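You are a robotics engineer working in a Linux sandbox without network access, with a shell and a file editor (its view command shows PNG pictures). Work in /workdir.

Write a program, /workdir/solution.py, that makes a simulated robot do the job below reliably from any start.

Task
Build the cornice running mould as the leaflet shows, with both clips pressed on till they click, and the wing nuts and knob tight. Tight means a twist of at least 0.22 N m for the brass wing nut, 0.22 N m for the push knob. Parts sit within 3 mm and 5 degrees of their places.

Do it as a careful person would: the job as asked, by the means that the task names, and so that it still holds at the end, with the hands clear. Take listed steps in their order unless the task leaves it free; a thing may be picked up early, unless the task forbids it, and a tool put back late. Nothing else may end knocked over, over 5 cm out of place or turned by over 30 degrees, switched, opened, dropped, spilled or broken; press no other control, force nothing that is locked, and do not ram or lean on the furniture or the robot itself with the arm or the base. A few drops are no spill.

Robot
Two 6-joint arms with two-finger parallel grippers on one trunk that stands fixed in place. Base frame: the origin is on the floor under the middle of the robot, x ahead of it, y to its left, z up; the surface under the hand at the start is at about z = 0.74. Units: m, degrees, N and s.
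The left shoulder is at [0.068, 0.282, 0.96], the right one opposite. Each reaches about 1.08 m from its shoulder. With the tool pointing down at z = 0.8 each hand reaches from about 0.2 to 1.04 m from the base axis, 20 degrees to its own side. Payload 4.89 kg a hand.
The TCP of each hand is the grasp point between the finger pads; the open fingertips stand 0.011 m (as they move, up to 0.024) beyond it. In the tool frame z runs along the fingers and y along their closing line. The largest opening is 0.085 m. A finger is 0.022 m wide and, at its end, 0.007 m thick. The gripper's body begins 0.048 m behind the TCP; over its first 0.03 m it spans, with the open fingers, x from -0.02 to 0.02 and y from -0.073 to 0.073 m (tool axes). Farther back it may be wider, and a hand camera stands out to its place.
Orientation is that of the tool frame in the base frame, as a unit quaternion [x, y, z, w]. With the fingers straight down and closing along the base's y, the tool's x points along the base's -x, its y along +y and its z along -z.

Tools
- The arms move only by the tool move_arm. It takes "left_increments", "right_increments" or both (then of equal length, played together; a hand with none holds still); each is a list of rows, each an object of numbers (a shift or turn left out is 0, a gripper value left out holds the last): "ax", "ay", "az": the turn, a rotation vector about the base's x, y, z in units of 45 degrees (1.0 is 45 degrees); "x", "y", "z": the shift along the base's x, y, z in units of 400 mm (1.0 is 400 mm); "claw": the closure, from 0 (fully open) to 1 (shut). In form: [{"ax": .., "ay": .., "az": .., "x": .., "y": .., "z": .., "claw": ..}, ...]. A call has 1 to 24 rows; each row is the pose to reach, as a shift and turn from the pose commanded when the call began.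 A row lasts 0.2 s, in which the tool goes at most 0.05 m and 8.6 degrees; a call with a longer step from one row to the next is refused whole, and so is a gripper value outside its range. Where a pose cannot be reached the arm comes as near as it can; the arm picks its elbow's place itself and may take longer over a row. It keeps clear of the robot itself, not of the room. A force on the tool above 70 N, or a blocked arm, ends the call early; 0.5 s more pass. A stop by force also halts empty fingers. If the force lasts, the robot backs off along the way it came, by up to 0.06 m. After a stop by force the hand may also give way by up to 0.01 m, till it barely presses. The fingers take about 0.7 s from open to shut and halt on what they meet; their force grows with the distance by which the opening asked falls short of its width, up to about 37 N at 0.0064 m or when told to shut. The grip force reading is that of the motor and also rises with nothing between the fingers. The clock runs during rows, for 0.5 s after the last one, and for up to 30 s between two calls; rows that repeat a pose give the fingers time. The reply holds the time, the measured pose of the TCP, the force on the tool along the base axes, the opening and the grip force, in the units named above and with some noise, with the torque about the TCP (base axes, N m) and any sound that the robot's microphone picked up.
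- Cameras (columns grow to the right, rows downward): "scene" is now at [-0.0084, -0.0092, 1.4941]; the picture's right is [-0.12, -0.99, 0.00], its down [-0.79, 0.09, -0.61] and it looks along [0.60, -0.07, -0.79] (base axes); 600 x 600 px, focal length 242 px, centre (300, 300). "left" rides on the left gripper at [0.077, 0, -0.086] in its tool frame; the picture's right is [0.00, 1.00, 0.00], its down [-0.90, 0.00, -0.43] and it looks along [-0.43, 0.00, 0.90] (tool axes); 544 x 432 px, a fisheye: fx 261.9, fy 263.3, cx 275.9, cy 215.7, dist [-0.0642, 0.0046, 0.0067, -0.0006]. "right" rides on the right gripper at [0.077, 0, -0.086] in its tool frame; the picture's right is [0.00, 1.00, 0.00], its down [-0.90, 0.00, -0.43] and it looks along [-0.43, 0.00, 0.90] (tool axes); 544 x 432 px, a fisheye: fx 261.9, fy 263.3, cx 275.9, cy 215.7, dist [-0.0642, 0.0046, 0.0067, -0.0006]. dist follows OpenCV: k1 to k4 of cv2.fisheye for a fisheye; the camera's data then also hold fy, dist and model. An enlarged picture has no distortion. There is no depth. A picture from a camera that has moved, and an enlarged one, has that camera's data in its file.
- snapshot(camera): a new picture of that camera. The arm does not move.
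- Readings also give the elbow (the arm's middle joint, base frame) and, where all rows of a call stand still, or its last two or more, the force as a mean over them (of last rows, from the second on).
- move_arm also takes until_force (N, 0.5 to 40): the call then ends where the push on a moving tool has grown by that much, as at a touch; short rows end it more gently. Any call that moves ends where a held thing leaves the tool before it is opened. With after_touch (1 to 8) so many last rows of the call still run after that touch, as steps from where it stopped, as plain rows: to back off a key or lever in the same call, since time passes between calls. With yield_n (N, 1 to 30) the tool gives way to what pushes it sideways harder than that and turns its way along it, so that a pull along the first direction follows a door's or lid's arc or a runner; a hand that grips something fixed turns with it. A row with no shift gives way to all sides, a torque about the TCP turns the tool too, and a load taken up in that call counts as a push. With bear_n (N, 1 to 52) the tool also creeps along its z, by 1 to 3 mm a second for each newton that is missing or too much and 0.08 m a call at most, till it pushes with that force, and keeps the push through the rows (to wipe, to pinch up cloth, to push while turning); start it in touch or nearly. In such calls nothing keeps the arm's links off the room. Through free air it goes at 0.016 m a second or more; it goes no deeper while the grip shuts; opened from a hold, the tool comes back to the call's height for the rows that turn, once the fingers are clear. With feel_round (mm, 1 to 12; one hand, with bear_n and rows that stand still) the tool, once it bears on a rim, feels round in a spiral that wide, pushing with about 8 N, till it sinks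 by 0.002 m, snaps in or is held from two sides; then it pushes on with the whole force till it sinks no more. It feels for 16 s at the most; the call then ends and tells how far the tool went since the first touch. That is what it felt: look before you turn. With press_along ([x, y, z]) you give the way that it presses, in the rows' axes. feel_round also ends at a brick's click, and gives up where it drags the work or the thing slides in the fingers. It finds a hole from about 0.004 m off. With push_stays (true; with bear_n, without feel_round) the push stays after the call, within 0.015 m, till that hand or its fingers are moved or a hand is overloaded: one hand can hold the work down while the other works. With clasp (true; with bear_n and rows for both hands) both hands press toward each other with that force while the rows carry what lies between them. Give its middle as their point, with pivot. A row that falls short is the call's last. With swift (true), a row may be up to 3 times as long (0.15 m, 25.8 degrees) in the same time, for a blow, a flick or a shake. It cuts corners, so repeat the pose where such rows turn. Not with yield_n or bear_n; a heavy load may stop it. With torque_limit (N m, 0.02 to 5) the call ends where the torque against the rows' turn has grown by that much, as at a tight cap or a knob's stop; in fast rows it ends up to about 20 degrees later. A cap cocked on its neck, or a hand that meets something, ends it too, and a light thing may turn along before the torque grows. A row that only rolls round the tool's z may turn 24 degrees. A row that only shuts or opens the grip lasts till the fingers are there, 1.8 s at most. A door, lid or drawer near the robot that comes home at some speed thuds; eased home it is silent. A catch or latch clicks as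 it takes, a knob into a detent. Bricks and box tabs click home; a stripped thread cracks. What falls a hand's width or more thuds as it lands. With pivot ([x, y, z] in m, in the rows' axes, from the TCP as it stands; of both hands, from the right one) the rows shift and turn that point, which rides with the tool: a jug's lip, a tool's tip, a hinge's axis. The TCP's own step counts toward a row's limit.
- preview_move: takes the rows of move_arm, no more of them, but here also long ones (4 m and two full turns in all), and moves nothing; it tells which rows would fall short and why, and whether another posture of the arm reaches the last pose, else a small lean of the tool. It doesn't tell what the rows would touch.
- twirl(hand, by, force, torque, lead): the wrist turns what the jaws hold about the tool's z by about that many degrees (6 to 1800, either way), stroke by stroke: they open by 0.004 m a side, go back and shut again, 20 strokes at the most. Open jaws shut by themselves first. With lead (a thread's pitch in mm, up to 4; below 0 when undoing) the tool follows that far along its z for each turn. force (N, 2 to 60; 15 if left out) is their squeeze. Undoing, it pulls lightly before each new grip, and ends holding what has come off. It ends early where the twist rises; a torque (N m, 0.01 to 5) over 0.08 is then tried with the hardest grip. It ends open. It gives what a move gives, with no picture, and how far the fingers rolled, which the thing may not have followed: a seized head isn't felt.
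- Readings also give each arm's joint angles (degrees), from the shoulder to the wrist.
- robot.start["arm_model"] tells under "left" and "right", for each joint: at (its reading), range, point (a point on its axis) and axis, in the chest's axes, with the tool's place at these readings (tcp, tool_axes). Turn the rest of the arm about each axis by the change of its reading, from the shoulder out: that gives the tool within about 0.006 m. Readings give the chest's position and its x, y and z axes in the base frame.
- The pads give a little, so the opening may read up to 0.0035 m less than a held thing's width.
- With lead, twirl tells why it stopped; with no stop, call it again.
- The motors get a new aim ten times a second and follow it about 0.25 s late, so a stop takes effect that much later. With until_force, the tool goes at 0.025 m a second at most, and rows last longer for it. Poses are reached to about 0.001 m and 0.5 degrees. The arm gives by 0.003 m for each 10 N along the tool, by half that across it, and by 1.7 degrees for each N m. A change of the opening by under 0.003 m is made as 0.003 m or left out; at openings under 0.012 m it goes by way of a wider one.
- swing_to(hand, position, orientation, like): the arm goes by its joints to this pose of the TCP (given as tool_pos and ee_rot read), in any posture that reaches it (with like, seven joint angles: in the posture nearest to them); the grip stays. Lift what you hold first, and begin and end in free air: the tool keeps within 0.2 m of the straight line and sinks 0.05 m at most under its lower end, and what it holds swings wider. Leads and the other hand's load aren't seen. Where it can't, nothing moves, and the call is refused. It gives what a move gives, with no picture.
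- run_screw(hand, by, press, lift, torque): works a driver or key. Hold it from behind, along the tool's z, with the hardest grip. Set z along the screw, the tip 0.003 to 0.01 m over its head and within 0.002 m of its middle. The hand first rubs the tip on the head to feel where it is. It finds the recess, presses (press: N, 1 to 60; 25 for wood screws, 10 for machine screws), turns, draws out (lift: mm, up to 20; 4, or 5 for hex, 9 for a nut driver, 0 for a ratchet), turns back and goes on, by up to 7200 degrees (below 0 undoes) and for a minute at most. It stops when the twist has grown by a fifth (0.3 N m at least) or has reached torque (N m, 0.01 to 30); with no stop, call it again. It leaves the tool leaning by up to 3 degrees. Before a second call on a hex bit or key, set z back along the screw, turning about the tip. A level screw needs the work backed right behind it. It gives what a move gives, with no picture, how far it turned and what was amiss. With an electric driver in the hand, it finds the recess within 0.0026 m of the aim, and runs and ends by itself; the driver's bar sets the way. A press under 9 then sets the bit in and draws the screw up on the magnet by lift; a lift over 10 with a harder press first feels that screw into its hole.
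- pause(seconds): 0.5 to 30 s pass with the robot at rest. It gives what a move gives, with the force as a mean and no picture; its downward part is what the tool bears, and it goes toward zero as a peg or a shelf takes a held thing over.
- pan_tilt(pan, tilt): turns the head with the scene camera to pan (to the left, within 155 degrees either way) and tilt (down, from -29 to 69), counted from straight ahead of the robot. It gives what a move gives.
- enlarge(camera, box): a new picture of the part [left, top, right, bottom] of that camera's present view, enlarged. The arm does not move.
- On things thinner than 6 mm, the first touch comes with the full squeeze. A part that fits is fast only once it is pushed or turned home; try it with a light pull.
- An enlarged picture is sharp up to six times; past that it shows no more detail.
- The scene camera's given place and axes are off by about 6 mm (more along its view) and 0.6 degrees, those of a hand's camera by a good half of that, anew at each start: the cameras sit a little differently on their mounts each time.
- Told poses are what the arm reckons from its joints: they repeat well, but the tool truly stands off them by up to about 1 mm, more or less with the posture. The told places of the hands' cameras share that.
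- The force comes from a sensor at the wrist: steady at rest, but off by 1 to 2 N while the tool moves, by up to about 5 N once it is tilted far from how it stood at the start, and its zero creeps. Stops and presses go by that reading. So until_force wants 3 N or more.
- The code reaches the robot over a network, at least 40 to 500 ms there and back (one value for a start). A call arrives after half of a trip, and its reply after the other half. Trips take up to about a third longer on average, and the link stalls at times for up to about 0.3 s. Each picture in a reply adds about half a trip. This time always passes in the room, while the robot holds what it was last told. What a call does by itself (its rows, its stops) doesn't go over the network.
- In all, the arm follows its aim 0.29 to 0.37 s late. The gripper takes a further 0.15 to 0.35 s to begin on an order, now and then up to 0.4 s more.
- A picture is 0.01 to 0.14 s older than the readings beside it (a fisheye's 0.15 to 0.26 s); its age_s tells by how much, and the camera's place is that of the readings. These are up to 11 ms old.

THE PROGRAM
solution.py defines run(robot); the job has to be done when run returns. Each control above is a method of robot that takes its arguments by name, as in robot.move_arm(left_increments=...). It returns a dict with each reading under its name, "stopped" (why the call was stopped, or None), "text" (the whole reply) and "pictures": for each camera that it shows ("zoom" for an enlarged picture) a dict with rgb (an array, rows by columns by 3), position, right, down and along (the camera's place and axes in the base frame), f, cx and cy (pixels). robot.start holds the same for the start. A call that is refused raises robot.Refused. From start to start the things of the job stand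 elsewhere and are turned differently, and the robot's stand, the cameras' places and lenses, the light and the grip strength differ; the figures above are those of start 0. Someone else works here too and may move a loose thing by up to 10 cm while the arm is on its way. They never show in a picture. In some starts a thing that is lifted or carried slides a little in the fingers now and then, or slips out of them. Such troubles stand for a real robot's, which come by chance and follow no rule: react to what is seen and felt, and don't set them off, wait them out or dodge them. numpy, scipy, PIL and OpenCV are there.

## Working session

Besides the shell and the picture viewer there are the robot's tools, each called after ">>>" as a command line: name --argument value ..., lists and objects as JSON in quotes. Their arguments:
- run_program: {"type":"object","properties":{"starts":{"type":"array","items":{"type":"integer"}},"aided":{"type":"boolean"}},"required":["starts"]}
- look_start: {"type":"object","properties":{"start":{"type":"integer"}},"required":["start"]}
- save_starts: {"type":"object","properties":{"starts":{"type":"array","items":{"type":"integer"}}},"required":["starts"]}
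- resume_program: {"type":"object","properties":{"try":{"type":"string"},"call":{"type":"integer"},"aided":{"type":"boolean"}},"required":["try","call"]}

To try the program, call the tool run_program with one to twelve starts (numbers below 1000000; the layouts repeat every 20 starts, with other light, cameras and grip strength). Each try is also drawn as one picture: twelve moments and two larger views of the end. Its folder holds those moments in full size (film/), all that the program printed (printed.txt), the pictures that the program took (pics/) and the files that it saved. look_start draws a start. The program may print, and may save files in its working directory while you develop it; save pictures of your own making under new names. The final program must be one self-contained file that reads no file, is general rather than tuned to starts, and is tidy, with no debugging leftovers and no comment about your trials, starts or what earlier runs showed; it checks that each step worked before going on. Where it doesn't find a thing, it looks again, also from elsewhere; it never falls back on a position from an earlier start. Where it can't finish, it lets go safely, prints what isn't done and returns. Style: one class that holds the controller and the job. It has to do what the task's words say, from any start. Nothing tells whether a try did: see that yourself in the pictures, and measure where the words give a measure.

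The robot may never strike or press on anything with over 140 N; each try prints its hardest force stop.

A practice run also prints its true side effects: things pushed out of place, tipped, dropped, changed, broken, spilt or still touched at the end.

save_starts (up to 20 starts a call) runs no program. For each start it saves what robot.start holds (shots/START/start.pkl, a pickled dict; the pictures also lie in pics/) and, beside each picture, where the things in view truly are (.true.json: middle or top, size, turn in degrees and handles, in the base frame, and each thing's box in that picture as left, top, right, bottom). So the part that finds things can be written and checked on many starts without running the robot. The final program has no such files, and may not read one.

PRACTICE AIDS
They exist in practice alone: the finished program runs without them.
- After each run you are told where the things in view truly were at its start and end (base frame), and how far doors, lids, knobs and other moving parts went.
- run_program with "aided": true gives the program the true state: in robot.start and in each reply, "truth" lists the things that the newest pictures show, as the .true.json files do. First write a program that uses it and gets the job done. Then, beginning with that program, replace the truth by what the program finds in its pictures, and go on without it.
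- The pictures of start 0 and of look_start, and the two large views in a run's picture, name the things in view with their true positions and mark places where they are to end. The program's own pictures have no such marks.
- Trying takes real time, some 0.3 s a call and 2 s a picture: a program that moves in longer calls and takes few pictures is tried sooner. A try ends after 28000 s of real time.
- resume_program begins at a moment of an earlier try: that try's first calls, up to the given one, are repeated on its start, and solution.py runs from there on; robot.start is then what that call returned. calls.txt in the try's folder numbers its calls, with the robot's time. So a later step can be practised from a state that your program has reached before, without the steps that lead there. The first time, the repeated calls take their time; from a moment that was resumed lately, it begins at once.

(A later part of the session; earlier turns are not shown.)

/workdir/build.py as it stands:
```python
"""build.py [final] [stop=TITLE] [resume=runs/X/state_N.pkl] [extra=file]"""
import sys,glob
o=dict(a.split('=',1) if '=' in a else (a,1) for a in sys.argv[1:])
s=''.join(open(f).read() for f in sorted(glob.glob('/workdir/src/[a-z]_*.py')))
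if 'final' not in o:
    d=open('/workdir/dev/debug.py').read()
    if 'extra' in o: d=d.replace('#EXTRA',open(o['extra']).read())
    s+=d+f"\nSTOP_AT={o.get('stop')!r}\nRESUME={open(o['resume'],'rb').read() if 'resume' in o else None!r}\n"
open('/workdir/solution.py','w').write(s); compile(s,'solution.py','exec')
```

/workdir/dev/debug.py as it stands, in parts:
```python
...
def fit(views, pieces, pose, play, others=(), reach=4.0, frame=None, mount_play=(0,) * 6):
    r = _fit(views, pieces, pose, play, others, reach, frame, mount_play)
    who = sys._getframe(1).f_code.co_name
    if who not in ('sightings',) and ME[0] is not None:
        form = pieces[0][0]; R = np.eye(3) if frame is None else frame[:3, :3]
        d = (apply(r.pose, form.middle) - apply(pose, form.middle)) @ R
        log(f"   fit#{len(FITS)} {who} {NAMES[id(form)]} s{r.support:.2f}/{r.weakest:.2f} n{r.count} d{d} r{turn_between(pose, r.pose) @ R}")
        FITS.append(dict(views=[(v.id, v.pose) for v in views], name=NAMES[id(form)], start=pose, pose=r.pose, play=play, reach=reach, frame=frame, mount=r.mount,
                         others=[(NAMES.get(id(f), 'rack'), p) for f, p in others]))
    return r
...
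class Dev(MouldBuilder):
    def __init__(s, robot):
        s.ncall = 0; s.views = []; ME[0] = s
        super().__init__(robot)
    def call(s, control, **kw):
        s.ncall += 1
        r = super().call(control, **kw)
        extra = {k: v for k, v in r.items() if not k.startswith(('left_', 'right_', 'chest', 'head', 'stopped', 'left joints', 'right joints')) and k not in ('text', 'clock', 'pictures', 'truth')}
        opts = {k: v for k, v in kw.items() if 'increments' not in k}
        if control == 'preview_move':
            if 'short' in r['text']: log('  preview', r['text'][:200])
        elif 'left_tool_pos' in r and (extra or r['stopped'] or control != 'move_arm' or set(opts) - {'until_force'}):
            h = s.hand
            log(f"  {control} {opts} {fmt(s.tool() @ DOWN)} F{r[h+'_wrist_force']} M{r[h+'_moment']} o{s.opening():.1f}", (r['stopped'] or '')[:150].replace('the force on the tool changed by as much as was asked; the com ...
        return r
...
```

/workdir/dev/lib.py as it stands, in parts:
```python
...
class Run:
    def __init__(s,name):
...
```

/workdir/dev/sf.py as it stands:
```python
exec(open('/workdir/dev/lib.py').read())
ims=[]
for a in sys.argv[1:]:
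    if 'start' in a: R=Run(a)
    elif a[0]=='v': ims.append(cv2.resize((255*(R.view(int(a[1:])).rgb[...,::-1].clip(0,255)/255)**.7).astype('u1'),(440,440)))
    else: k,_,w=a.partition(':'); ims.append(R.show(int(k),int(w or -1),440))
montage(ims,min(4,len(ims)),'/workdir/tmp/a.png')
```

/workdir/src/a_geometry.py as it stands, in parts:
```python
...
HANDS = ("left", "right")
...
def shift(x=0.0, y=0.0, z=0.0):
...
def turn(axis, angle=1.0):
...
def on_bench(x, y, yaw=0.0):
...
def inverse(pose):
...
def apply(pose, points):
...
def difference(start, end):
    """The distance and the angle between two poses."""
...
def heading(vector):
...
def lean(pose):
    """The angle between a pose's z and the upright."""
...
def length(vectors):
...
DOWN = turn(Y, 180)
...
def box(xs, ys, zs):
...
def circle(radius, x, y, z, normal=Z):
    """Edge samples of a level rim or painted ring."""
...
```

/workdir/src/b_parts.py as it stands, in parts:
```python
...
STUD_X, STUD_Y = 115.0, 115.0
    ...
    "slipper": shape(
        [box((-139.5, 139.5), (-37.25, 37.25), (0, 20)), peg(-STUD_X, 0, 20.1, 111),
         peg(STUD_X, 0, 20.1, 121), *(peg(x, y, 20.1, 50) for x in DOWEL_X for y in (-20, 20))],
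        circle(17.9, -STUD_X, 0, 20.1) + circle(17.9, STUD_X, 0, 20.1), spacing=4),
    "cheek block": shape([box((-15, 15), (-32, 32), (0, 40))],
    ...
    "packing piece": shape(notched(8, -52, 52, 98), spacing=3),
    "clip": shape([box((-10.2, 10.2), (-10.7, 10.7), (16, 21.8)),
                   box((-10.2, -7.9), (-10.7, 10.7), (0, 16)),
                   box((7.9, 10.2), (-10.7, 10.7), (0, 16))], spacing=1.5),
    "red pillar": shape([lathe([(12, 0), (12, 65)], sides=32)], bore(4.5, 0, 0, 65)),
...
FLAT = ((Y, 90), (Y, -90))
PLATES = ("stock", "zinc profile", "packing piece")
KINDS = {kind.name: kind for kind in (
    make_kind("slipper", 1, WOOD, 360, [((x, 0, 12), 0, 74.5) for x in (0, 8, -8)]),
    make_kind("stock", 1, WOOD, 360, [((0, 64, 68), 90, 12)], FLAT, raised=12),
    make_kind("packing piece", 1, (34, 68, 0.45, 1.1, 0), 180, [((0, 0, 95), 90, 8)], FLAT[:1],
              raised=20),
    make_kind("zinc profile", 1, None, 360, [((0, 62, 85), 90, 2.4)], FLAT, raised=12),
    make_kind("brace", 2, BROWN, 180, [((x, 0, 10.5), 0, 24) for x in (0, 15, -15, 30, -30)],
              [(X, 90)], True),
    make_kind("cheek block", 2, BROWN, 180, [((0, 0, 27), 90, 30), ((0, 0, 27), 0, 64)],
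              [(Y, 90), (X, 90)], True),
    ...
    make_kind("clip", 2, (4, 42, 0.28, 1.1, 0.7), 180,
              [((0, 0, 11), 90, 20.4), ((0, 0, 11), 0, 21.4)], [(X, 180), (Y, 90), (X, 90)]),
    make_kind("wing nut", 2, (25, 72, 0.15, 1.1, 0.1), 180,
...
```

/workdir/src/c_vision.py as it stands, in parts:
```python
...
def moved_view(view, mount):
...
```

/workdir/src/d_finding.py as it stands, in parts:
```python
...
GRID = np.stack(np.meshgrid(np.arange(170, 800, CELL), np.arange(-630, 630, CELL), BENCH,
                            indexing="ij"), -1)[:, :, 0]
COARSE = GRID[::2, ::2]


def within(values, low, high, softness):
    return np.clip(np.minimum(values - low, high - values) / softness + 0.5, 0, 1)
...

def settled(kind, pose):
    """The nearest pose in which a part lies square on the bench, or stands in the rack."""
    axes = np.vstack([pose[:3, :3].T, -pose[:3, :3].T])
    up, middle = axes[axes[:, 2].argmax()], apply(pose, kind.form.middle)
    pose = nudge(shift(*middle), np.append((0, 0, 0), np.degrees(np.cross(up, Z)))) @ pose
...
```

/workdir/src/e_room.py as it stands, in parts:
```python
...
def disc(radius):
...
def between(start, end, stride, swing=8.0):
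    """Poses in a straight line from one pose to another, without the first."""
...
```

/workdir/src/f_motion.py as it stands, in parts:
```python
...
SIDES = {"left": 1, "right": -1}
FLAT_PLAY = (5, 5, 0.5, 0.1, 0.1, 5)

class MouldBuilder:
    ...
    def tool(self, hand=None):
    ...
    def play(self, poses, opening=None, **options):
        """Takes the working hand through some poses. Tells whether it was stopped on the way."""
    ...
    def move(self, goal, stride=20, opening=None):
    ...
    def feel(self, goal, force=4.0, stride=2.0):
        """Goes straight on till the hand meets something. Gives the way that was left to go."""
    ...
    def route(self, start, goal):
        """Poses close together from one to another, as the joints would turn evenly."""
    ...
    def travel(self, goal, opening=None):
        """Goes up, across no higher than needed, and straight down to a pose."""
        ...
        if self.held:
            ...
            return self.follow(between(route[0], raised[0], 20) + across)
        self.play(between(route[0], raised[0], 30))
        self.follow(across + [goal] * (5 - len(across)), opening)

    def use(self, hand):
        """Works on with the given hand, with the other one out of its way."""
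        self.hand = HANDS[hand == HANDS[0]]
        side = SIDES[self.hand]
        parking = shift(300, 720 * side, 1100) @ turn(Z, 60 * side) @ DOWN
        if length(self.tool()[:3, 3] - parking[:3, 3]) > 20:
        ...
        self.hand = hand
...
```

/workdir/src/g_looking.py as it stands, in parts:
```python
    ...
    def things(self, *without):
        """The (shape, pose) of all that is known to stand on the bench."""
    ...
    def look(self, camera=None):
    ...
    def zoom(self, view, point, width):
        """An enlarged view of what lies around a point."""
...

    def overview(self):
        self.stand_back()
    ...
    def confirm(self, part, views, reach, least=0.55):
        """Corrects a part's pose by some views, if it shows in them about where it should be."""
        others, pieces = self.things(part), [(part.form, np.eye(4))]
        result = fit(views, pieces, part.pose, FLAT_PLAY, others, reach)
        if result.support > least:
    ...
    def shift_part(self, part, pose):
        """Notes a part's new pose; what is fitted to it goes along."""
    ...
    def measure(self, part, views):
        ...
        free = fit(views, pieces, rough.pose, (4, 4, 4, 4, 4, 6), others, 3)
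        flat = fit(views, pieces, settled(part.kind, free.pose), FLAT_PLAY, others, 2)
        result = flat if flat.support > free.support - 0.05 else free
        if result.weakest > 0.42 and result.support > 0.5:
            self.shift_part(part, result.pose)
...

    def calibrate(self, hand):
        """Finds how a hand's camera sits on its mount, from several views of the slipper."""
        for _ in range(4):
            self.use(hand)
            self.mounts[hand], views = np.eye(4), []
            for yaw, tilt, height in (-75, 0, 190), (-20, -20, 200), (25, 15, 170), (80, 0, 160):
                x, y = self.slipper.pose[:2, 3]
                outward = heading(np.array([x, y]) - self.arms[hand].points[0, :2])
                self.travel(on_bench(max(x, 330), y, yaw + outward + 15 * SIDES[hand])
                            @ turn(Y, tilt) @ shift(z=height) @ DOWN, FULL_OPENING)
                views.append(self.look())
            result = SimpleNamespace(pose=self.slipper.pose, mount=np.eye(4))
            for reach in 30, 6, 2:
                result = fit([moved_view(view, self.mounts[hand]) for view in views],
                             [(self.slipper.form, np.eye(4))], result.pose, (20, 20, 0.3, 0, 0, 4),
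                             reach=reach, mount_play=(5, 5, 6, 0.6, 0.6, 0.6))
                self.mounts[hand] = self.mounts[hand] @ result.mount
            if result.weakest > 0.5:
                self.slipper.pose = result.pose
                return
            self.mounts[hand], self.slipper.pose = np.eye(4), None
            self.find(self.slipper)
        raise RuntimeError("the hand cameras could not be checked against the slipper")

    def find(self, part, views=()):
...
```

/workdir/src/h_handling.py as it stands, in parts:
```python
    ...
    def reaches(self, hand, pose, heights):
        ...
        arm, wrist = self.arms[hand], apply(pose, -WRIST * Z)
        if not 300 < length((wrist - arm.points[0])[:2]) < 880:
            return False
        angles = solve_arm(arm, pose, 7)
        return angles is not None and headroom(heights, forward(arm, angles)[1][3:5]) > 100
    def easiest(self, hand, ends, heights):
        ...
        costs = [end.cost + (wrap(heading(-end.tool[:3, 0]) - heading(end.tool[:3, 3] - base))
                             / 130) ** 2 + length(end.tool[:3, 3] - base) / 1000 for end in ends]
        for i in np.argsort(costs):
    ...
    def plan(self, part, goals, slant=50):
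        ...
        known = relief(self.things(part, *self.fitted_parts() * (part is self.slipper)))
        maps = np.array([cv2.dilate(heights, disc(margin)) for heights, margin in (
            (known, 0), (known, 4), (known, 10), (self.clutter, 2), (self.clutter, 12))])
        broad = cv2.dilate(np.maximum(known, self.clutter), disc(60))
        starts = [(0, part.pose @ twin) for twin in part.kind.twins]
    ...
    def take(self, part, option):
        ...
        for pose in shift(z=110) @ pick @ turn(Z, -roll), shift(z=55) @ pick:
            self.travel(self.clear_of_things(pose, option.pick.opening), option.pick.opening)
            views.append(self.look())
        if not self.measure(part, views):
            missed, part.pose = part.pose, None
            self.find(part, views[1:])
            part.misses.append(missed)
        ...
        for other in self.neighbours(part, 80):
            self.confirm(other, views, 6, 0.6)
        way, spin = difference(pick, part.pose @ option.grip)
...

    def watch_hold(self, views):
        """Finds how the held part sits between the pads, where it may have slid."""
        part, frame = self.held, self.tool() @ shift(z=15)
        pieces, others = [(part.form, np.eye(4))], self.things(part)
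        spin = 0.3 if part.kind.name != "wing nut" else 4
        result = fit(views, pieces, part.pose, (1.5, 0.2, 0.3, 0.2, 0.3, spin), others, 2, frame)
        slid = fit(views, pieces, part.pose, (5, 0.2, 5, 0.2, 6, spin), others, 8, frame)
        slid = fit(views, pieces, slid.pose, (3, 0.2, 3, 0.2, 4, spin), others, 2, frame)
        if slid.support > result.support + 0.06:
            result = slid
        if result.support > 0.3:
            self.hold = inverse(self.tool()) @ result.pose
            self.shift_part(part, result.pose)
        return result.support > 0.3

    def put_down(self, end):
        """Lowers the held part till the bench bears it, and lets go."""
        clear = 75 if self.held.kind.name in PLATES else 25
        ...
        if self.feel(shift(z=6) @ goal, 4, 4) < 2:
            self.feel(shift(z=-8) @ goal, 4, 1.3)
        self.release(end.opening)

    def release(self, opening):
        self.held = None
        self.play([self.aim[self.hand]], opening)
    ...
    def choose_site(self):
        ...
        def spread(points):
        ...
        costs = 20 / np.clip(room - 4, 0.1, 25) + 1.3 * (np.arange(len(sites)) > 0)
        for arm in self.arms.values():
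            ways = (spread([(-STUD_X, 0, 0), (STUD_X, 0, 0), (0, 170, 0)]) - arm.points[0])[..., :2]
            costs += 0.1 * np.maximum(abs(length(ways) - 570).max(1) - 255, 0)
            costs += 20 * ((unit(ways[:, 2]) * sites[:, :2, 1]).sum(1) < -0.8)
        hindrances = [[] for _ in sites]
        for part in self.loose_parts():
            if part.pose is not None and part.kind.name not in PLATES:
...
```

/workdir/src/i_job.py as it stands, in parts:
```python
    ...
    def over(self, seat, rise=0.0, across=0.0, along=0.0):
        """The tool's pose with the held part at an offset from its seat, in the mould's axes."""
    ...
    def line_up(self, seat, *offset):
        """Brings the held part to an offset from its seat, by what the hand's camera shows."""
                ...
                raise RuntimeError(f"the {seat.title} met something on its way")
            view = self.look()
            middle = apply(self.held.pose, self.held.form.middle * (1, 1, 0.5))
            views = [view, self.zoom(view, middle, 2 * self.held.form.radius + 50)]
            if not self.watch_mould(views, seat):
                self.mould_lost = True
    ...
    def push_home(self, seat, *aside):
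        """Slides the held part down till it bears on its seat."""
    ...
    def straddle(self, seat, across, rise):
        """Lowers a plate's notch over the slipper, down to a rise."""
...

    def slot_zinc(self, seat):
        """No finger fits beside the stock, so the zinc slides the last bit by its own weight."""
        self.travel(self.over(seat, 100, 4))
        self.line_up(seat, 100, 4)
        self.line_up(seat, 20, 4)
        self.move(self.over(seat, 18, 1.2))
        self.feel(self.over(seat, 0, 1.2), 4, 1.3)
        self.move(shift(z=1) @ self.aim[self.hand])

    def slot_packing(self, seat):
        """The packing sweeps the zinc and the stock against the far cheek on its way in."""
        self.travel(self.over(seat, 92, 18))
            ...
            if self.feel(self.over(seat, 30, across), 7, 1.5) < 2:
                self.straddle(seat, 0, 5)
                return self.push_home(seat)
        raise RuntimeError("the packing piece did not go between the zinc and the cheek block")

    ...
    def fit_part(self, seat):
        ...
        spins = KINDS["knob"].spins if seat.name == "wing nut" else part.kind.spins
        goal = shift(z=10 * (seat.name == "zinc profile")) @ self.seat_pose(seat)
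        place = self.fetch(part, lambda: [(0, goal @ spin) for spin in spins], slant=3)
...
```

```bash
cd /workdir && cat > ed.py <<'E'
import glob
def sub(old,new,n=1):
    hits=[f for f in sorted(glob.glob('/workdir/src/[a-z]_*.py'))+['/workdir/dev/debug.py'] if old in open(f).read()]
    assert len(hits)==1,(hits,old[:60]); s=open(hits[0]).read(); assert n==0 or s.count(old)==n,(s.count(old),old[:60])
    open(hits[0],'w').write(s.replace(old,new))
def fn(name,new):
    """replace a whole function or method (name like '    def foo' or 'def foo')"""
    import re
    ind=len(name)-len(name.lstrip())
    for f in sorted(glob.glob('/workdir/src/[a-z]_*.py')):
        L=open(f).read().split('\n')
        for i,l in enumerate(L):
            if l.startswith(name+'('):
                j=i+1
                while j<len(L) and (not L[j].strip() or len(L[j])-len(L[j].lstrip())>ind): j+=1
                if new.strip():
                    while not L[j-1].strip(): j-=1
                    L[i:j]=new.strip('\n').split('\n')
                else: L[i:j]=[]
                open(f,'w').write('\n'.join(L)); return
    raise KeyError(name)
E
python3 - <<'E'
from ed import *
sub("box((-139.5, 139.5), (-37.25, 37.25), (0, 20))","box((-140, 140), (-37.5, 37.5), (0, 20))")
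sub("circle(17.9, -STUD_X, 0, 20.1) + circle(17.9,","circle(18, -STUD_X, 0, 20.1) + circle(18,")
sub("0, 74.5) for","0, 75) for")
sub("[((0, 64, 68), 90, 12)]","[((0, 64, 62), 90, 12)]")
sub("[((0, 0, 95), 90, 8)], FLAT[:1],\n              raised=20)","\n              [((0, 0, z), 90, 8) for z in (83, 95)], FLAT[:1], raised=20)")
sub("180, \n","180,\n")
sub("[((0, 62, 85), 90, 2.4)], FLAT, raised=12)","[((0, 62, z), 90, 2.4) for z in (73, 88)], FLAT,\n              raised=12)")
sub("[((0, 0, 27), 90, 30), ((0, 0, 27), 0, 64)]","[((0, 0, 20), 90, 30), ((0, 0, 20), 0, 64)]")
sub("shift(300, 720 * side, 1100) @ turn(Z, 60 * side) @ DOWN","shift(640, 450 * SIDES[self.hand], 1150) @ DOWN")
sub("        side = SIDES[self.hand]\n","")
sub('''        if not 300 < length((wrist - arm.points[0])[:2]) < 880:
            return False
''','''        ways = {side: length((wrist - self.arms[side].points[0])[:2]) for side in HANDS}
        if not 300 < ways.pop(hand) < 880 or min(ways.values()) < 325 or wrist[1] * SIDES[hand] < -240:
            return False
''')
sub("length(end.tool[:3, 3] - base) / 1000","length(end.tool[:3, 3] - base) / 600")
sub("abs(length(ways) - 570).max(1) - 255","abs(length(ways) - 580).max(1) - 240")
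sub('''        hindrances = [[] for _ in sites]
''','''        costs += 0.1 * np.maximum(abs(studs[..., 1]).max(1) - 225, 0)
        hindrances = [[] for _ in sites]
''')
sub('''        for arm in self.arms.values():
            ways = (spread([(-STUD_X, 0, 0), (STUD_X, 0, 0), (0, 170, 0)]) - arm.points[0])[..., :2]
''','''        studs = spread([(-STUD_X, 0, 0), (STUD_X, 0, 0), (0, 170, 0)])
        for arm in self.arms.values():
            ways = (studs - arm.points[0])[..., :2]
''')
sub("FLAT_PLAY = (5, 5, 0.5, 0.1, 0.1, 5)","FLAT_PLAY = (5, 5, 0, 0, 0, 5)\nRANGE_PLAY = (0, 0, 1, 0, 0, 0)")
sub("result = fit(views, pieces, part.pose, FLAT_PLAY, others, reach)","result = fit(views, pieces, part.pose, FLAT_PLAY, others, reach, mount_play=RANGE_PLAY)")
sub('''        flat = fit(views, pieces, settled(part.kind, free.pose), FLAT_PLAY, others, 2)
        result = flat if flat.support > free.support - 0.05 else free
''','''        flat = fit(views, pieces, settled(part.kind, free.pose), FLAT_PLAY, others, 2,
                   mount_play=RANGE_PLAY)
        propped = max(difference(flat.pose, free.pose)) > 4.5 and free.support > flat.support + 0.05
        result = free if propped else flat
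''')
fn("    def calibrate",'''
    def calibrate(self, hand):
        """Finds how a hand's camera sits on its mount, by rolling the wrist over the slipper."""
        for _ in range(4):
            self.use(hand)
            x, y = np.clip(self.slipper.pose[:2, 3], (330, -180), (520, 180))
            outward = heading((x, y) - self.arms[hand].points[0, :2]) + 15 * SIDES[hand]
            views, pose, mount = [], self.slipper.pose, np.eye(4)
            for roll in -120, -40, 40, 120:
                self.travel(shift(z=155) @ on_bench(x, y, outward - roll * SIDES[hand]) @ DOWN)
                views.append(self.look())
            for reach in 30, 6, 2:
                result = fit([moved_view(view, mount) for view in views],
                             [(self.slipper.form, np.eye(4))], pose, (20, 20, 0, 0, 0, 4),
                             reach=reach, mount_play=(4, 4, 6, 0.5, 0.5, 0.5))
                pose, mount = result.pose, mount @ result.mount
            if result.weakest > 0.5:
                self.slipper.pose, self.mounts[hand] = pose, self.mounts[hand] @ mount
                return
            self.slipper.pose = None
            self.find(self.slipper)
        raise RuntimeError("the hand cameras could not be checked against the slipper")
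''')
fn("    def watch_hold",'''
    def watch_hold(self, views):
        """Finds how the held part sits between the pads, where it may have slid down."""
        part, frame = self.held, self.tool() @ shift(z=15)
        pieces, others = [(part.form, np.eye(4))], self.things(part)
        spin = 4 if part.kind.name == "wing nut" else 0.5
        result = fit(views, pieces, part.pose, (1, 0.3, 0.1, 0.1, 0.2, spin), others, 1.5, frame)
        slid = max((fit(views, pieces, shift(z=-drop) @ part.pose, (1, 0.3, 3, 0.1, 2, spin), others,
                        2, frame) for drop in range(-4, 25, 4)), key=lambda result: result.support)
        slid = fit(views, pieces, slid.pose, (1, 0.3, 2, 0.1, 2, spin), others, 1, frame)
        if slid.support > result.support + 0.06 and max(difference(slid.pose, result.pose)) > 1.5:
            result = slid
        if result.support > 0.4:
            self.hold = inverse(self.tool()) @ result.pose
            self.shift_part(part, result.pose)
        return result.support > 0.4
''')
sub('''            self.feel(shift(z=-8) @ goal, 4, 1.3)
        self.release(end.opening)
''','''            self.feel(shift(z=-8) @ goal, 4, 1.3)
        part = self.held
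        self.release(end.opening)
        self.shift_part(part, end.pose)
''')
sub('''        self.play(between(route[0], raised[0], 30))
''','''        if raised[0][2, 3] > route[0][2, 3] + 8:
            self.play(between(route[0], raised[0], 30))
''')
sub('''shift(z=10 * (seat.name == "zinc profile"))''','''shift(z=22 * (seat.name in PLATES[1:]))''')
fn("    def slot_zinc",'''
    def slot_zinc(self, seat):
        """No finger fits beside the stock, so the zinc slides the last bit by its own weight."""
        self.travel(self.over(seat, 100, 4))
        self.line_up(seat, 100, 4)
        self.line_up(seat, 28, 4)
        self.move(self.over(seat, 26, 1.2))
        self.feel(self.over(seat, 0, 1.2), 4, 1.3)
        self.move(shift(z=1) @ self.aim[self.hand])
        self.release(7)
''')
sub('''                self.straddle(seat, 0, 5)
                return self.push_home(seat)
''','''                self.line_up(seat, 18)
                self.feel(self.over(seat, -3), 7, 1.3)
                self.move(shift(z=1) @ self.aim[self.hand])
                return self.release(13)
''')
sub("if who not in ('sightings',) and","if who not in ('sightings', '<genexpr>') and")
E
python3 dev/t7.py 2>&1 | sed 's/np.float64//g' | sed -n '8p;13,14p'; python3 build.py "stop=green side's wing nut"
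```

```text
(0, 3) s0.81 cam in tool [ 74.97  -1.47 -90.97] [-0.12  0.2   0.03]
    cheek block z -0.9 single [(-2.0), (-0.8)]    clip z 0.0 single [(-1.7), (2.8)]    clip z 0.7 single [(0.5), (2.4)]    brace z -1.6 single [(-1.2), (-1.5)]
    held [-0.31  0.54 33.48] [ 0.5  -0.39 -0.02] 0.88
```

>>> run_program --starts '[4]'

```text
start 4: the program ran to its end; ended at 961 s after 649 calls; force stops 0; side effects: none; picture: runs/011_start4/film.png
truly, at the start (base frame, m): mould slipper middle [0.365, 0.053, 0.8], turned -92.0 degrees; cheek block middle [0.249, -0.12, 0.76], turned -90.0 degrees; cheek block middle [0.293, -0.264, 0.76], turned 79.0 degrees; mould stock middle [0.435, 0.26, 0.811], turned -90.0 degrees; zinc cornice profile middle [0.435, 0.32, 0.794], turned -90.0 degrees; packing piece middle [0.37, 0.38, 0.805], turned -90.0 degrees; red pillar middle [0.413, -0.242, 0.772], turned -149.0 degrees; brace middle [0.474, -0.094, 0.745], turned -89.0 degrees; green pillar middle [0.592, 0.037, 0.777], turned 128.0 degrees; brace middle [0.582, -0.094, 0.745], turned -102.0 degrees; saddle clip middle [0.528, 0.109, 0.751], turned 82.0 degrees; saddle clip middle [0.529, 0.036, 0.751], turned -116.0 degrees; brass wing nut middle [0.27, 0.064, 0.75], turned 178.0 degrees; brass wing nut middle [0.233, -0.024, 0.75], turned 116.0 degrees; push knob middle [0.359, -0.192, 0.763], turned 113.0 degrees; running mould leaflet middle [0.745, 0.124, 0.873], turned -89.0 degrees
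truly, at the end (base frame, m): mould slipper middle [0.365, 0.052, 0.8], turned -92.0 degrees; cheek block middle [0.365, 0.074, 0.78], turned -92.0 degrees; cheek block middle [0.364, 0.02, 0.78], turned -92.0 degrees; mould stock middle [0.431, 0.051, 0.799], turned -92.0 degrees; zinc cornice profile middle [0.429, 0.043, 0.782], turned -92.0 degrees; packing piece middle [0.365, 0.04, 0.793], turned -92.0 degrees; red pillar middle [0.413, -0.242, 0.772], turned -149.0 degrees; brace middle [0.501, -0.308, 0.745], turned 180.0 degrees; green pillar middle [0.592, 0.037, 0.777], turned 128.0 degrees; brace middle [0.582, -0.094, 0.745], turned -102.0 degrees; saddle clip middle [0.573, 0.167, 0.751], turned 150.0 degrees; saddle clip middle [0.53, -0.224, 0.751], turned -120.0 degrees; brass wing nut middle [0.27, 0.064, 0.75], turned 178.0 degrees; brass wing nut middle [0.233, -0.024, 0.75], turned 116.0 degrees; push knob middle [0.359, -0.192, 0.763], turned 113.0 degrees; running mould leaflet middle [0.745, 0.124, 0.873], turned -89.0 degrees
Setback: the clip could not be picked up.
Setback: the clip could not be picked up.
Setback: the clip could not be picked up.
Traceback (most recent call last):
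  File "solution.py", line 1639, in run
    try: d.build()
         ~~~~~~~^^
  File "solution.py", line 1538, in build
    self.attempt(self.fit_part, seat)
    ~~~~~~~~~~~~^^^^^^^^^^^^^^^^^^^^^
  File "solution.py", line 1531, in attempt
    raise RuntimeError("a step failed time after time")
RuntimeError: a step failed time after time
```

```bash
cd /workdir && sed -n '/STEP red/,/STEP inner/p' runs/011_start4/dev.txt | grep -v "confirm \(knob\|wing\|clip\|brace\|.*pillar\)\|measure\|plan" | sed 's/stopped in row//; s/move_arm//; s/until_force//' | cut -c1-135 | awk '/watch_hold/{n++; if(n%2==0) {sub(/.*watch_hold [a-z ]* s/," slid s"); } } {print}' | head -90;  sed -n '/STEP inner/,$p' runs/011_start4/dev.txt | head -4 | cut -c1-200
```

```text
[85 172s] STEP red side's cheek block
[96 188s]  take cheek block True o29.9
[100 192s]    fit#35 confirm slipper s0.83/0.83 n925 d[ 0.4 -0.2  0. ] r[0. 0. 0.]
[100 192s]    fit#36 watch_hold cheek block s0.81/0.80 n240 d[-0.3  0.3  0. ] r[ 0.  -0.  -0.3]
 slid s0.83/0.82 n240 d[ 0.  0. -0.] r[-0.  -0.  -0.1]
[101 194s]  line_up (55,) err [-0.2  0.5  0.1]
[104 196s]    fit#38 confirm slipper s0.80/0.80 n808 d[0.2 0.  0. ] r[0. 0. 0.]
[104 196s]    fit#39 watch_hold cheek block s0.80/0.80 n238 d[-0.3  0.1 -0. ] r[ 0.  0. -0.]
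 slid s0.80/0.79 n241 d[ 0.  0. -0.] r[-0.  0. -0.]
[105 197s]  line_up (34, 0, 0) err [-0.2 -0.   0.2]
[106 201s]  enter (0, 0)
[108 204s]    {'': 8} (365.7,74.7,54.3 y-1.9 l0.0) F[0.4, 0.5, 1.2] M[-0.04, -0.02, 0.0] o29.9  8 (right hand): touch 
[108 204s]  push_home short -0.0
[111 207s]    fit#41 confirm slipper s0.82/0.82 n521 d[-0.2  0.1  0. ] r[0. 0. 0.]
[111 207s]    fit#42 confirm cheek block s0.81/0.81 n162 d[-0.2  0.1  0. ] r[0. 0. 0.]
[111 207s] STEP green side's cheek block
[121 223s]  take cheek block True o29.9
[123 227s]    fit#48 watch_hold cheek block s0.81/0.81 n120 d[-0.5 -0.3 -0. ] r[-0.   0.  -0.2]
 slid s0.81/0.81 n120 d[-0.1 -0.1  0.1] r[-0. -0. -0.]
[126 232s]    {'': 4} (235.7,-122.0,37.3 y89.6 l14.9) F[0.4, -0.3, 0.3] M[0.09, 0.06, 0.01] o29.9  7 (right hand): touch 
[127 234s]  put_down (236.0,-126.0,0.0 y0.0 l0.0)
[138 251s]  take cheek block True o64.0
[142 257s]    fit#54 confirm slipper s0.80/0.79 n352 d[-0.4  0.7  0. ] r[ 0.  0. -0.]
[142 257s]    fit#55 watch_hold cheek block s0.73/0.72 n308 d[-0.9 -0.6 -0. ] r[-0.  -0.1 -0.1]
 slid s0.76/0.76 n308 d[-0.  -0.1  0. ] r[-0.  -0.  -0.1]
[143 259s]  line_up (55,) err [0.3 0.3 0.7]
[146 260s]    fit#57 confirm slipper s0.77/0.76 n248 d[-0.1 -0.8  0. ] r[0. 0. 0.]
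[146 260s]    fit#58 watch_hold cheek block s0.74/0.73 n308 d[ 0.3  0.3 -0. ] r[-0.  -0.2  0. ]
 slid s0.76/0.76 n308 d[ 0.  0. -0.] r[-0. -0. -0.]
[147 262s]  line_up (34, 0, 0) err [ 0.1 -0.2 -0.2]
[148 266s]  enter (0, 0)
[150 269s]    {'': 8} (363.6,20.4,48.4 y88.4 l0.3) F[0.9, 0.3, 0.7] M[-0.01, 0.11, -0.01] o64.0  8 (right hand): touch 
[150 269s]  push_home short -0.3
[153 272s]    fit#60 confirm slipper s0.82/0.82 n228 d[ 0.1 -1.   0. ] r[ 0.  0. -0.]
[153 272s]    fit#61 confirm cheek block s0.88/0.88 n176 d[-0.3  0.7  0. ] r[0.  0.  0.1]
[153 272s] STEP stock
[160 283s]    fit#65 confirm zinc profile s0.81/0.81 n274 d[ 0.7 -0.3  0. ] r[ 0.   0.  -0.1]
[164 291s]  take stock True o12.0
[168 296s]    fit#67 confirm slipper s0.83/0.81 n758 d[0.  0.2 0. ] r[ 0.   0.  -0.1]
[168 296s]    fit#68 watch_hold stock s0.76/0.76 n133 d[-0.8 -0.  -0. ] r[-0.   0.1  0. ]
 slid s0.82/0.80 n131 d[ 0.1 -0.   0. ] r[-0.   0.2  0. ]
[169 297s]  line_up (60, 5) err [ 0.1 -0.   0.4]
[172 300s]    fit#70 confirm slipper s0.81/0.81 n679 d[-0.3 -0.   0. ] r[0. 0. 0.]
[172 300s]    fit#71 watch_hold stock s0.85/0.83 n133 d[ 0.6 -0.1  0. ] r[-0. -0. -0.]
 slid s0.86/0.83 n133 d[ 0.1 -0.  -0.1] r[-0. -0.  0.]
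[173 302s]  line_up (17, 2, 0) err [-0.1  0.3 -0.2]
[176 308s]    {'': 8} (429.8,50.4,76.8 y-1.6 l1.1) F[-1.5, 0.1, 0.0] M[-0.01, -0.2, 0.03] o12.0  7 (left hand): touch 
[176 308s]  push_home short 0.7
[179 311s]    fit#73 confirm slipper s0.82/0.82 n364 d[ 0.1 -0.1  0. ] r[0. 0. 0.]
[179 311s]    fit#74 confirm stock s0.86/0.86 n141 d[0.8 0.1 0. ] r[0. 0. 0.]
[179 311s]    fit#75 confirm stock s0.87/0.87 n141 d[-0.  0.  0.] r[0. 0. 0.]
[179 311s] STEP zinc profile
[186 317s]    fit#79 confirm packing piece s0.80/0.79 n281 d[ 0.2 -0.9  0. ] r[ 0.   0.  -0.3]
[190 325s]  take zinc profile True o2.3
[194 330s]    fit#80 confirm slipper s0.84/0.83 n766 d[-0.2 -0.2  0. ] r[ 0.  0. -0.]
[194 330s]    fit#81 confirm stock s0.82/0.79 n106 d[-0.   0.6  0. ] r[0.  0.  0.2]
[194 330s]    fit#82 watch_hold zinc profile s0.85/0.81 n172 d[0.  0.1 0. ] r[-0.1 -0.   0.1]
 slid s0.88/0.86 n177 d[ 0.2  0.2 -0.1] r[-0.   0.2 -0.1]
[195 332s]  line_up (100, 4) err [0.3 0.3 0.4]
[198 337s]    fit#84 confirm slipper s0.83/0.81 n724 d[0.4 0.2 0. ] r[0. 0. 0.]
[198 337s]    fit#85 confirm stock s0.86/0.82 n182 d[-0.3 -0.4  0. ] r[ 0.   0.  -0.2]
[198 337s]    fit#86 watch_hold zinc profile s0.86/0.83 n170 d[ 0.1  0.1 -0. ] r[-0.1 -0.   0.1]
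 slid s0.89/0.88 n175 d[ 0.2  0.2 -0.2] r[-0.1  0.2 -0.1]
[199 339s]  line_up (28, 4) err [-0.1 -0.2 -0.1]
[201 342s]    {'': 4} (426.6,41.8,108.4 y-1.4 l0.2) F[-0.6, 0.1, -1.4] M[-0.02, -0.08, 0.02] o2.3  8 (left hand): touch 
[206 348s]    fit#88 confirm slipper s0.82/0.82 n383 d[-0.2 -0.1  0. ] r[0. 0. 0.]
[206 348s]    fit#89 confirm stock s0.81/0.81 n142 d[0.2 0.3 0. ] r[0.  0.  0.1]
[206 348s]    fit#90 confirm zinc profile s0.93/0.93 n174 d[-0.7 -1.5  0. ] r[0.  0.  0.1]
[206 348s] STEP packing piece
[217 362s]  take packing piece True o8.1
[221 368s]    fit#94 confirm slipper s0.81/0.80 n849 d[0.1 0.1 0. ] r[ 0.   0.  -0.1]
[221 368s]    fit#95 confirm stock s0.93/0.93 n140 d[-0.2  0.2  0. ] r[0.  0.  0.1]
[221 368s]    fit#96 watch_hold packing piece s0.76/0.69 n186 d[ 0.3  0.1 -0. ] r[ 0.   0.  -0.1]
 slid s0.79/0.70 n186 d[0.  0.  0.2] r[ 0.  0. -0.]
[222 370s]  line_up (92, 18) err [ 0.2  0.3 -0.3]
[225 373s]    fit#98 confirm slipper s0.81/0.80 n776 d[ 0.1 -0.2  0. ] r[0. 0. 0.]
[225 373s]    fit#99 confirm stock s0.89/0.88 n134 d[ 0.1 -0.1  0. ] r[ 0.   0.  -0.1]
[225 373s]    fit#100 watch_hold packing piece s0.74/0.68 n186 d[-0.  0. -0.] r[-0.   0.   0.1]
 slid s0.77/0.69 n186 d[-0.   0.   0.2] r[-0.  0. -0.]
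[226 375s]  line_up (45, 18) err [0.  0.4 0.9]
[231 382s]    fit#102 confirm slipper s0.82/0.82 n741 d[0.1 0.2 0. ] r[ 0.  0. -0.]
[231 382s]    fit#103 confirm stock s0.88/0.87 n78 d[-0.  -0.3  0. ] r[ 0.   0.  -0.2]
[231 382s]    fit#104 watch_hold packing piece s0.82/0.81 n148 d[-0.3 -0.  -0. ] r[ 0.  0. -0.]
 slid s0.86/0.83 n148 d[-0.  -0.   0.2] r[0. 0. 0.]
[232 384s]  line_up (18,) err [ 0.2 -0.3 -0.6]
[233 387s]    {'': 7} (364.7,38.7,108.4 y-1.9 l0.5) F[-0.2, -0.1, 0.4] M[0.03, -0.03, 0.02] o8.1  10 (left hand): touch 
[238 393s]    fit#106 confirm slipper s0.83/0.83 n449 d[-0.4  0.2  0. ] r[0. 0. 0.]
[238 393s]    fit#107 confirm stock s0.79/0.79 n133 d[0.1 0.7 0. ] r[0.  0.  0.3]
[238 393s]    fit#108 confirm packing piece s0.81/0.81 n112 d[0.4 0.  0. ] r[ 0.   0.  -0.6]
[238 393s] STEP inner clip
[238 393s] STEP inner clip
[238 393s]  plan clip (572.1,168.2,0.0 y-119.0 l0.0) -> None
[240 393s]  plan clip (572.1,168.2,0.0 y-119.0 l0.0) -> left c4.0 w20.4 o42 (572.1,168.2,26.3 y-29.0 l0.0) (572.0,168.0,26.3 y-30.0 l0.0)
[244 399s]    fit#109 measure clip s0.61/0.61 n264 d[ 0.6 -0.7  0.2] r[-0.2  1.2 -0. ]
```

```bash
cd /workdir && python3 - <<'E'
from ed import *
sub('''        maps = np.array([cv2.dilate(heights, disc(margin)) for heights, margin in (
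            (known, 0), (known, 4), (known, 10), (self.clutter, 2), (self.clutter, 12))])
''','''        maps = np.array([cv2.erode(known, disc(2))] + [
            cv2.dilate(heights, disc(margin))
            for heights, margin in itertools.product((known, self.clutter), (2, 10))])
''')
sub('''        super().__init__(robot)
''','''        if 'arm_model' not in robot.start: robot.start['arm_model'] = pickle.loads(ARM)
        super().__init__(robot)
''')
E
sed -i 's|s+=d+f"\\nSTOP_AT|import pickle; arm=pickle.dumps(pickle.load(open("/workdir/shots/0/start.pkl","rb"))["arm_model"])\n    s+=d+f"\\nARM={arm!r}\\nSTOP_AT|' build.py && cat > dl.sh <<'E'
#!/bin/bash
# dl.sh RUN [FROM] [TO]: short dev log
d=$(ls -d /workdir/runs/*$1 | tail -1)
sed -n "/${2:-.}/,/${3:-END}/p" $d/dev.txt | grep -v "${X:-fit#}" | sed 's/stopped in row//; s/move_arm//; s/until_force//; s/ hand)//' | cut -c1-${W:-170}
E
chmod +x dl.sh; python3 build.py "stop=green side's wing nut" resume=runs/011_start4/state_238.pkl
```

```text
(no output)
```

>>> resume_program --try "011_start4" --call 238

```text
start 4: the program ran to its end; ended at 602 s after 183 calls; force stops 0; side effects: none; picture: runs/012_start4/film.png
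truly, at the start (base frame, m): mould slipper middle [0.365, 0.053, 0.8], turned -92.0 degrees; cheek block middle [0.249, -0.12, 0.76], turned -90.0 degrees; cheek block middle [0.293, -0.264, 0.76], turned 79.0 degrees; mould stock middle [0.435, 0.26, 0.811], turned -90.0 degrees; zinc cornice profile middle [0.435, 0.32, 0.794], turned -90.0 degrees; packing piece middle [0.37, 0.38, 0.805], turned -90.0 degrees; red pillar middle [0.413, -0.242, 0.772], turned -149.0 degrees; brace middle [0.474, -0.094, 0.745], turned -89.0 degrees; green pillar middle [0.592, 0.037, 0.777], turned 128.0 degrees; brace middle [0.582, -0.094, 0.745], turned -102.0 degrees; saddle clip middle [0.528, 0.109, 0.751], turned 82.0 degrees; saddle clip middle [0.529, 0.036, 0.751], turned -116.0 degrees; brass wing nut middle [0.27, 0.064, 0.75], turned 178.0 degrees; brass wing nut middle [0.233, -0.024, 0.75], turned 116.0 degrees; push knob middle [0.359, -0.192, 0.763], turned 113.0 degrees; running mould leaflet middle [0.745, 0.124, 0.873], turned -89.0 degrees
truly, at the end (base frame, m): mould slipper middle [0.365, 0.052, 0.8], turned -92.0 degrees; cheek block middle [0.365, 0.074, 0.78], turned -92.0 degrees; cheek block middle [0.364, 0.02, 0.78], turned -92.0 degrees; mould stock middle [0.431, 0.051, 0.799], turned -92.0 degrees; zinc cornice profile middle [0.429, 0.043, 0.782], turned -92.0 degrees; packing piece middle [0.365, 0.04, 0.793], turned -92.0 degrees; red pillar middle [0.413, -0.242, 0.772], turned -149.0 degrees; brace middle [0.501, -0.308, 0.745], turned 180.0 degrees; green pillar middle [0.592, 0.037, 0.777], turned 128.0 degrees; brace middle [0.582, -0.094, 0.745], turned -102.0 degrees; saddle clip middle [0.575, 0.166, 0.751], turned 152.0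 degrees; saddle clip middle [0.53, -0.224, 0.751], turned -120.0 degrees; brass wing nut middle [0.27, 0.064, 0.75], turned 178.0 degrees; brass wing nut middle [0.233, -0.024, 0.75], turned 116.0 degrees; push knob middle [0.359, -0.192, 0.763], turned 113.0 degrees; running mould leaflet middle [0.745, 0.124, 0.873], turned -89.0 degrees
Setback: the inner clip did not go on.
Setback: the inner clip did not go on.
Setback: the inner clip did not go on.
Traceback (most recent call last):
  File "solution.py", line 1641, in run
    try: d.build()
         ~~~~~~~^^
  File "solution.py", line 1539, in build
    self.attempt(self.fit_part, seat)
    ~~~~~~~~~~~~^^^^^^^^^^^^^^^^^^^^^
  File "solution.py", line 1532, in attempt
    raise RuntimeError("a step failed time after time")
RuntimeError: a step failed time after time
```

```bash
cd /workdir && X=slipper ./dl.sh 012_start4 STEP '!!' | sed -n '2,3p;7,24p'; ./dl.sh 012_start4 STEP '!!' | grep touch;  python3 dev/sf.py 012_start4 $(grep watch_hold runs/012_start4/dev.txt | sed -n '3p' | sed 's/.*fit#\([0-9]*\).*/\1:0 \1/') v4 v5
```

```text
[2 393s]  plan clip (572.1,168.2,0.0 y-119.0 l0.0) -> left c6.0 w20.4 o42 (572.1,168.2,26.3 y-29.0 l0.0) (434.2,50.2,95.3 y-1.4 l0.0)
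[6 398s]    fit#0 measure clip s0.57/0.54 n264 d[ 0.4 -0.6 -0.3] r[ 0.4  2.5 -0.3]
[14 411s]    fit#4 confirm stock s0.70/0.68 n247 d[ 0.1 -0.5  0. ] r[ 0.   0.  -0.3]
[14 411s]    fit#5 watch_hold clip s0.53/0.48 n108 d[ 0. -0.  0.] r[-0.   0.   0.1]
[14 411s]    fit#6 watch_hold clip s0.62/0.62 n106 d[-0.3 -0.   0.4] r[-0.   0.1  0.1]
[15 413s]  line_up (41,) err [-0.6 -0.4  0.1]
[18 415s]    fit#8 confirm stock s0.80/0.80 n173 d[ 0.3 -0.1  0. ] r[ 0.   0.  -0.1]
[18 415s]    fit#9 watch_hold clip s0.50/0.44 n106 d[ 0.1 -0.   0. ] r[-0.  0.  0.]
[18 415s]    fit#10 watch_hold clip s0.59/0.58 n106 d[-0.4 -0.   0.4] r[-0.   0.3  0.1]
[19 417s]  line_up (20, 0, 0) err [-0.5  0.1 -0.2]
[20 418s]    {'': 6} (436.1,49.3,111.7 y-1.6 l0.4) F[-0.2, 0.2, 0.3] M[-0.03, -0.04, 0.02] o22.1  5 (left: touch 
[24 421s]    fit#12 confirm stock s0.79/0.78 n173 d[ 0.7 -0.   0. ] r[ 0.  0. -0.]
[24 421s]    fit#13 watch_hold clip s0.50/0.44 n106 d[-0.2  0.  -0. ] r[-0.   0.   0.1]
[24 421s]    fit#14 watch_hold clip s0.61/0.60 n106 d[-0.4  0.   0.5] r[-0.   0.6  0. ]
[25 422s]  line_up (20, 0, 0) err [-0.1 -0.1 -0.3]
[26 424s]    {'': 6} (435.8,49.2,111.8 y-1.7 l0.3) F[-0.6, 0.0, 0.8] M[0.0, -0.11, 0.0] o22.1  5 (left: touch 
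[30 426s]    fit#16 confirm stock s0.79/0.77 n177 d[0.1 0.1 0. ] r[0. 0. 0.]
[30 426s]    fit#17 watch_hold clip s0.51/0.45 n106 d[0.3 0.  0. ] r[-0.  0.  0.]
[30 426s]    fit#18 watch_hold clip s0.61/0.61 n104 d[-0.5  0.   0.5] r[-0.   0.3  0. ]
[31 428s]  line_up (20, 1.2, 0) err [ 0.1 -0.1 -0.4]
[20 418s]    {'': 6} (436.1,49.3,111.7 y-1.6 l0.4) F[-0.2, 0.2, 0.3] M[-0.03, -0.04, 0.02] o22.1  5 (left: touch 
[26 424s]    {'': 6} (435.8,49.2,111.8 y-1.7 l0.3) F[-0.6, 0.0, 0.8] M[0.0, -0.11, 0.0] o22.1  5 (left: touch 
[32 430s]    {'': 6} (436.6,48.0,111.7 y-1.3 l0.3) F[-0.5, 0.5, 0.9] M[-0.06, -0.1, 0.02] o22.1  5 (left: touch 
[38 436s]    {'': 6} (437.3,50.4,111.7 y-1.8 l0.3) F[-0.2, 0.0, 0.6] M[0.0, -0.04, 0.02] o22.1  5 (left: touch 
[44 442s]    {'': 6} (439.4,49.4,111.7 y-1.6 l0.3) F[-0.2, 0.2, 0.6] M[-0.02, -0.02, 0.01] o22.1  5 (left: touch 
[50 448s]    {'': 6} (436.6,49.6,111.7 y-1.6 l0.4) F[0.0, 0.4, 0.3] M[-0.05, -0.02, 0.02] o22.1  5 (left: touch 
[82 488s]    {'': 6} (435.2,49.4,111.8 y-1.7 l0.5) F[-1.3, -0.5, 1.5] M[0.07, -0.17, 0.02] o22.1  5 (left: touch 
[88 494s]    {'': 6} (435.9,49.4,111.7 y-1.7 l0.2) F[-0.5, -0.3, 0.2] M[0.04, -0.11, 0.02] o22.1  5 (left: touch 
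[94 500s]    {'': 6} (436.3,48.4,111.9 y-1.3 l0.3) F[-0.5, -0.2, -0.1] M[0.03, -0.07, 0.01] o22.1  5 (left: touch 
[100 505s]    {'': 6} (437.6,50.8,111.8 y-1.8 l0.2) F[-0.7, 0.2, 0.3] M[-0.02, -0.11, 0.02] o22.1  5 (left: touch 
[106 511s]    {'': 6} (440.1,49.6,111.7 y-1.3 l0.1) F[-0.8, 0.0, 0.1] M[0.0, -0.11, 0.02] o22.1  5 (left: touch 
[112 517s]    {'': 6} (437.3,49.3,111.8 y-1.3 l0.1) F[-0.2, 0.3, 0.3] M[-0.04, -0.07, 0.02] o22.1  5 (left: touch 
[144 558s]    {'': 6} (436.0,49.3,111.8 y-1.6 l0.3) F[-0.6, -0.2, 0.9] M[0.01, -0.09, 0.01] o22.1  5 (left: touch 
[150 564s]    {'': 6} (436.4,49.6,111.7 y-1.6 l0.4) F[-0.1, -0.4, 0.2] M[0.05, -0.04, 0.01] o22.1  5 (left: touch 
[156 569s]    {'': 6} (437.0,48.3,111.8 y-1.6 l0.3) F[-0.5, 0.5, 1.1] M[-0.06, -0.1, 0.02] o22.1  5 (left: touch 
[162 575s]    {'': 6} (437.1,51.1,111.8 y-1.6 l0.3) F[-0.3, 0.4, 0.4] M[-0.06, -0.06, 0.01] o22.1  5 (left: touch 
[168 581s]    {'': 6} (439.9,49.2,111.9 y-1.6 l0.3) F[-0.3, 0.5, 0.4] M[-0.06, -0.06, 0.02] o22.1  5 (left: touch 
[174 587s]    {'': 6} (437.4,49.3,111.7 y-1.6 l0.3) F[-0.7, 0.7, 0.5] M[-0.09, -0.12, 0.02] o22.1  5 (left: touch 
```

View /workdir/tmp/a.png

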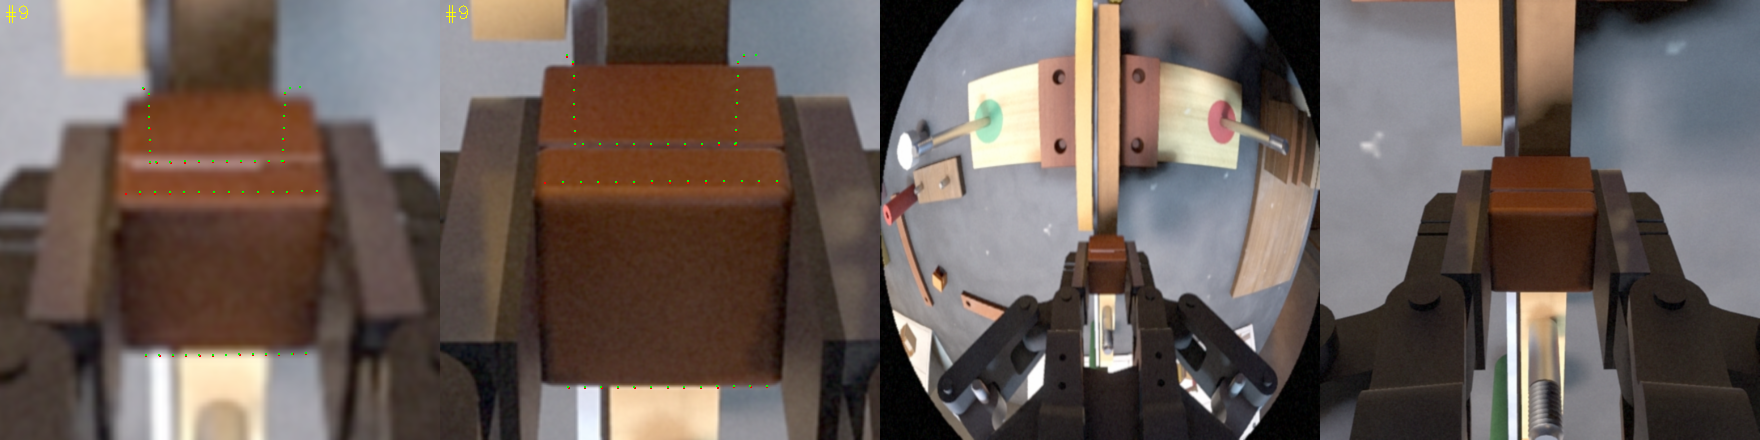

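```bash
cd /workdir && python3 - <<'E'
from ed import *
sub('''[box((-10.2, 10.2), (-10.7, 10.7), (16, 21.8)),
                   box((-10.2, -7.9), (-10.7, 10.7), (0, 16)),
                   box((7.9, 10.2), (-10.7, 10.7), (0, 16))]''','''[box((-10.4, 10.4), (-11, 11), (16, 22)),
                   box((-10.4, -7.7), (-11, 11), (0, 16)),
                   box((7.7, 10.4), (-11, 11), (0, 16))]''')
sub("[((0, 0, 11), 90, 20.4), ((0, 0, 11), 0, 21.4)]","[((0, 0, 11), 90, 20.8), ((0, 0, 11), 0, 22)]")
sub('''        propped = max(''','''        if part.kind.name == "clip":
            return self.accept(part, best_face(views, part.form, flat.pose, others))
        propped = max(''')
sub('''        result = free if propped else flat
        if result.weakest > 0.42 and result.support > 0.5:
            self.shift_part(part, result.pose)
            return True
        return False
''','''        return self.accept(part, free if propped else flat)

    def accept(self, part, result):
        clear = result.weakest > 0.38 and result.support > 0.5
        if clear:
            self.shift_part(part, result.pose)
        return clear
''')
sub('''def settled(kind''','''def best_face(views, form, pose, others):
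    """The best fit of a shape that is nearly a cube, out of all its quarter turns."""
    fits = []
    for spin in Rotation.create_group("O").as_rotvec(degrees=True):
        turned = pose @ shift(*form.middle) @ turn(spin) @ shift(*-form.middle)
        fits.append(fit(views, [(form, np.eye(4))], turned, FLAT_PLAY, others, 1.5,
                        mount_play=RANGE_PLAY))
    return max(fits, key=lambda result: result.support + 0.02 * (lean(result.pose) < 5))


def settled(kind''')
sub("FLAT_PLAY = (5, 5, 0, 0, 0, 5)\nRANGE_PLAY = (0, 0, 1, 0, 0, 0)\n","")
sub("COARSE = GRID[::2, ::2]\n","COARSE = GRID[::2, ::2]\nFLAT_PLAY = (5, 5, 0, 0, 0, 5)\nRANGE_PLAY = (0, 0, 1, 0, 0, 0)\n")
sub('''option.pick.opening)
            views.append(self.look())
''','''option.pick.opening)
            views += self.look_at(part)
''')
sub("self.find(part, views[1:])","self.find(part, views[2:3])")
sub("self.confirm(other, views, 6, 0.6)","self.confirm(other, views[::2], 6, 0.6)")
sub('''    def overview(self):''','''    def look_at(self, part):
        """The hand camera's whole view, and an enlarged one of a part."""
        view = self.look()
        return [view, self.zoom(view, apply(part.pose, part.form.middle), 2 * part.form.radius + 50)]

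    def overview(self):''')
sub('''            view = self.look()
            middle = apply(self.held.pose, self.held.form.middle * (1, 1, 0.5))
            views = [view, self.zoom(view, middle, 2 * self.held.form.radius + 50)]
''','''            views = self.look_at(self.held)
''')
E
python3 build.py "stop=green side's wing nut" resume=runs/011_start4/state_238.pkl
```

```text
(no output)
```

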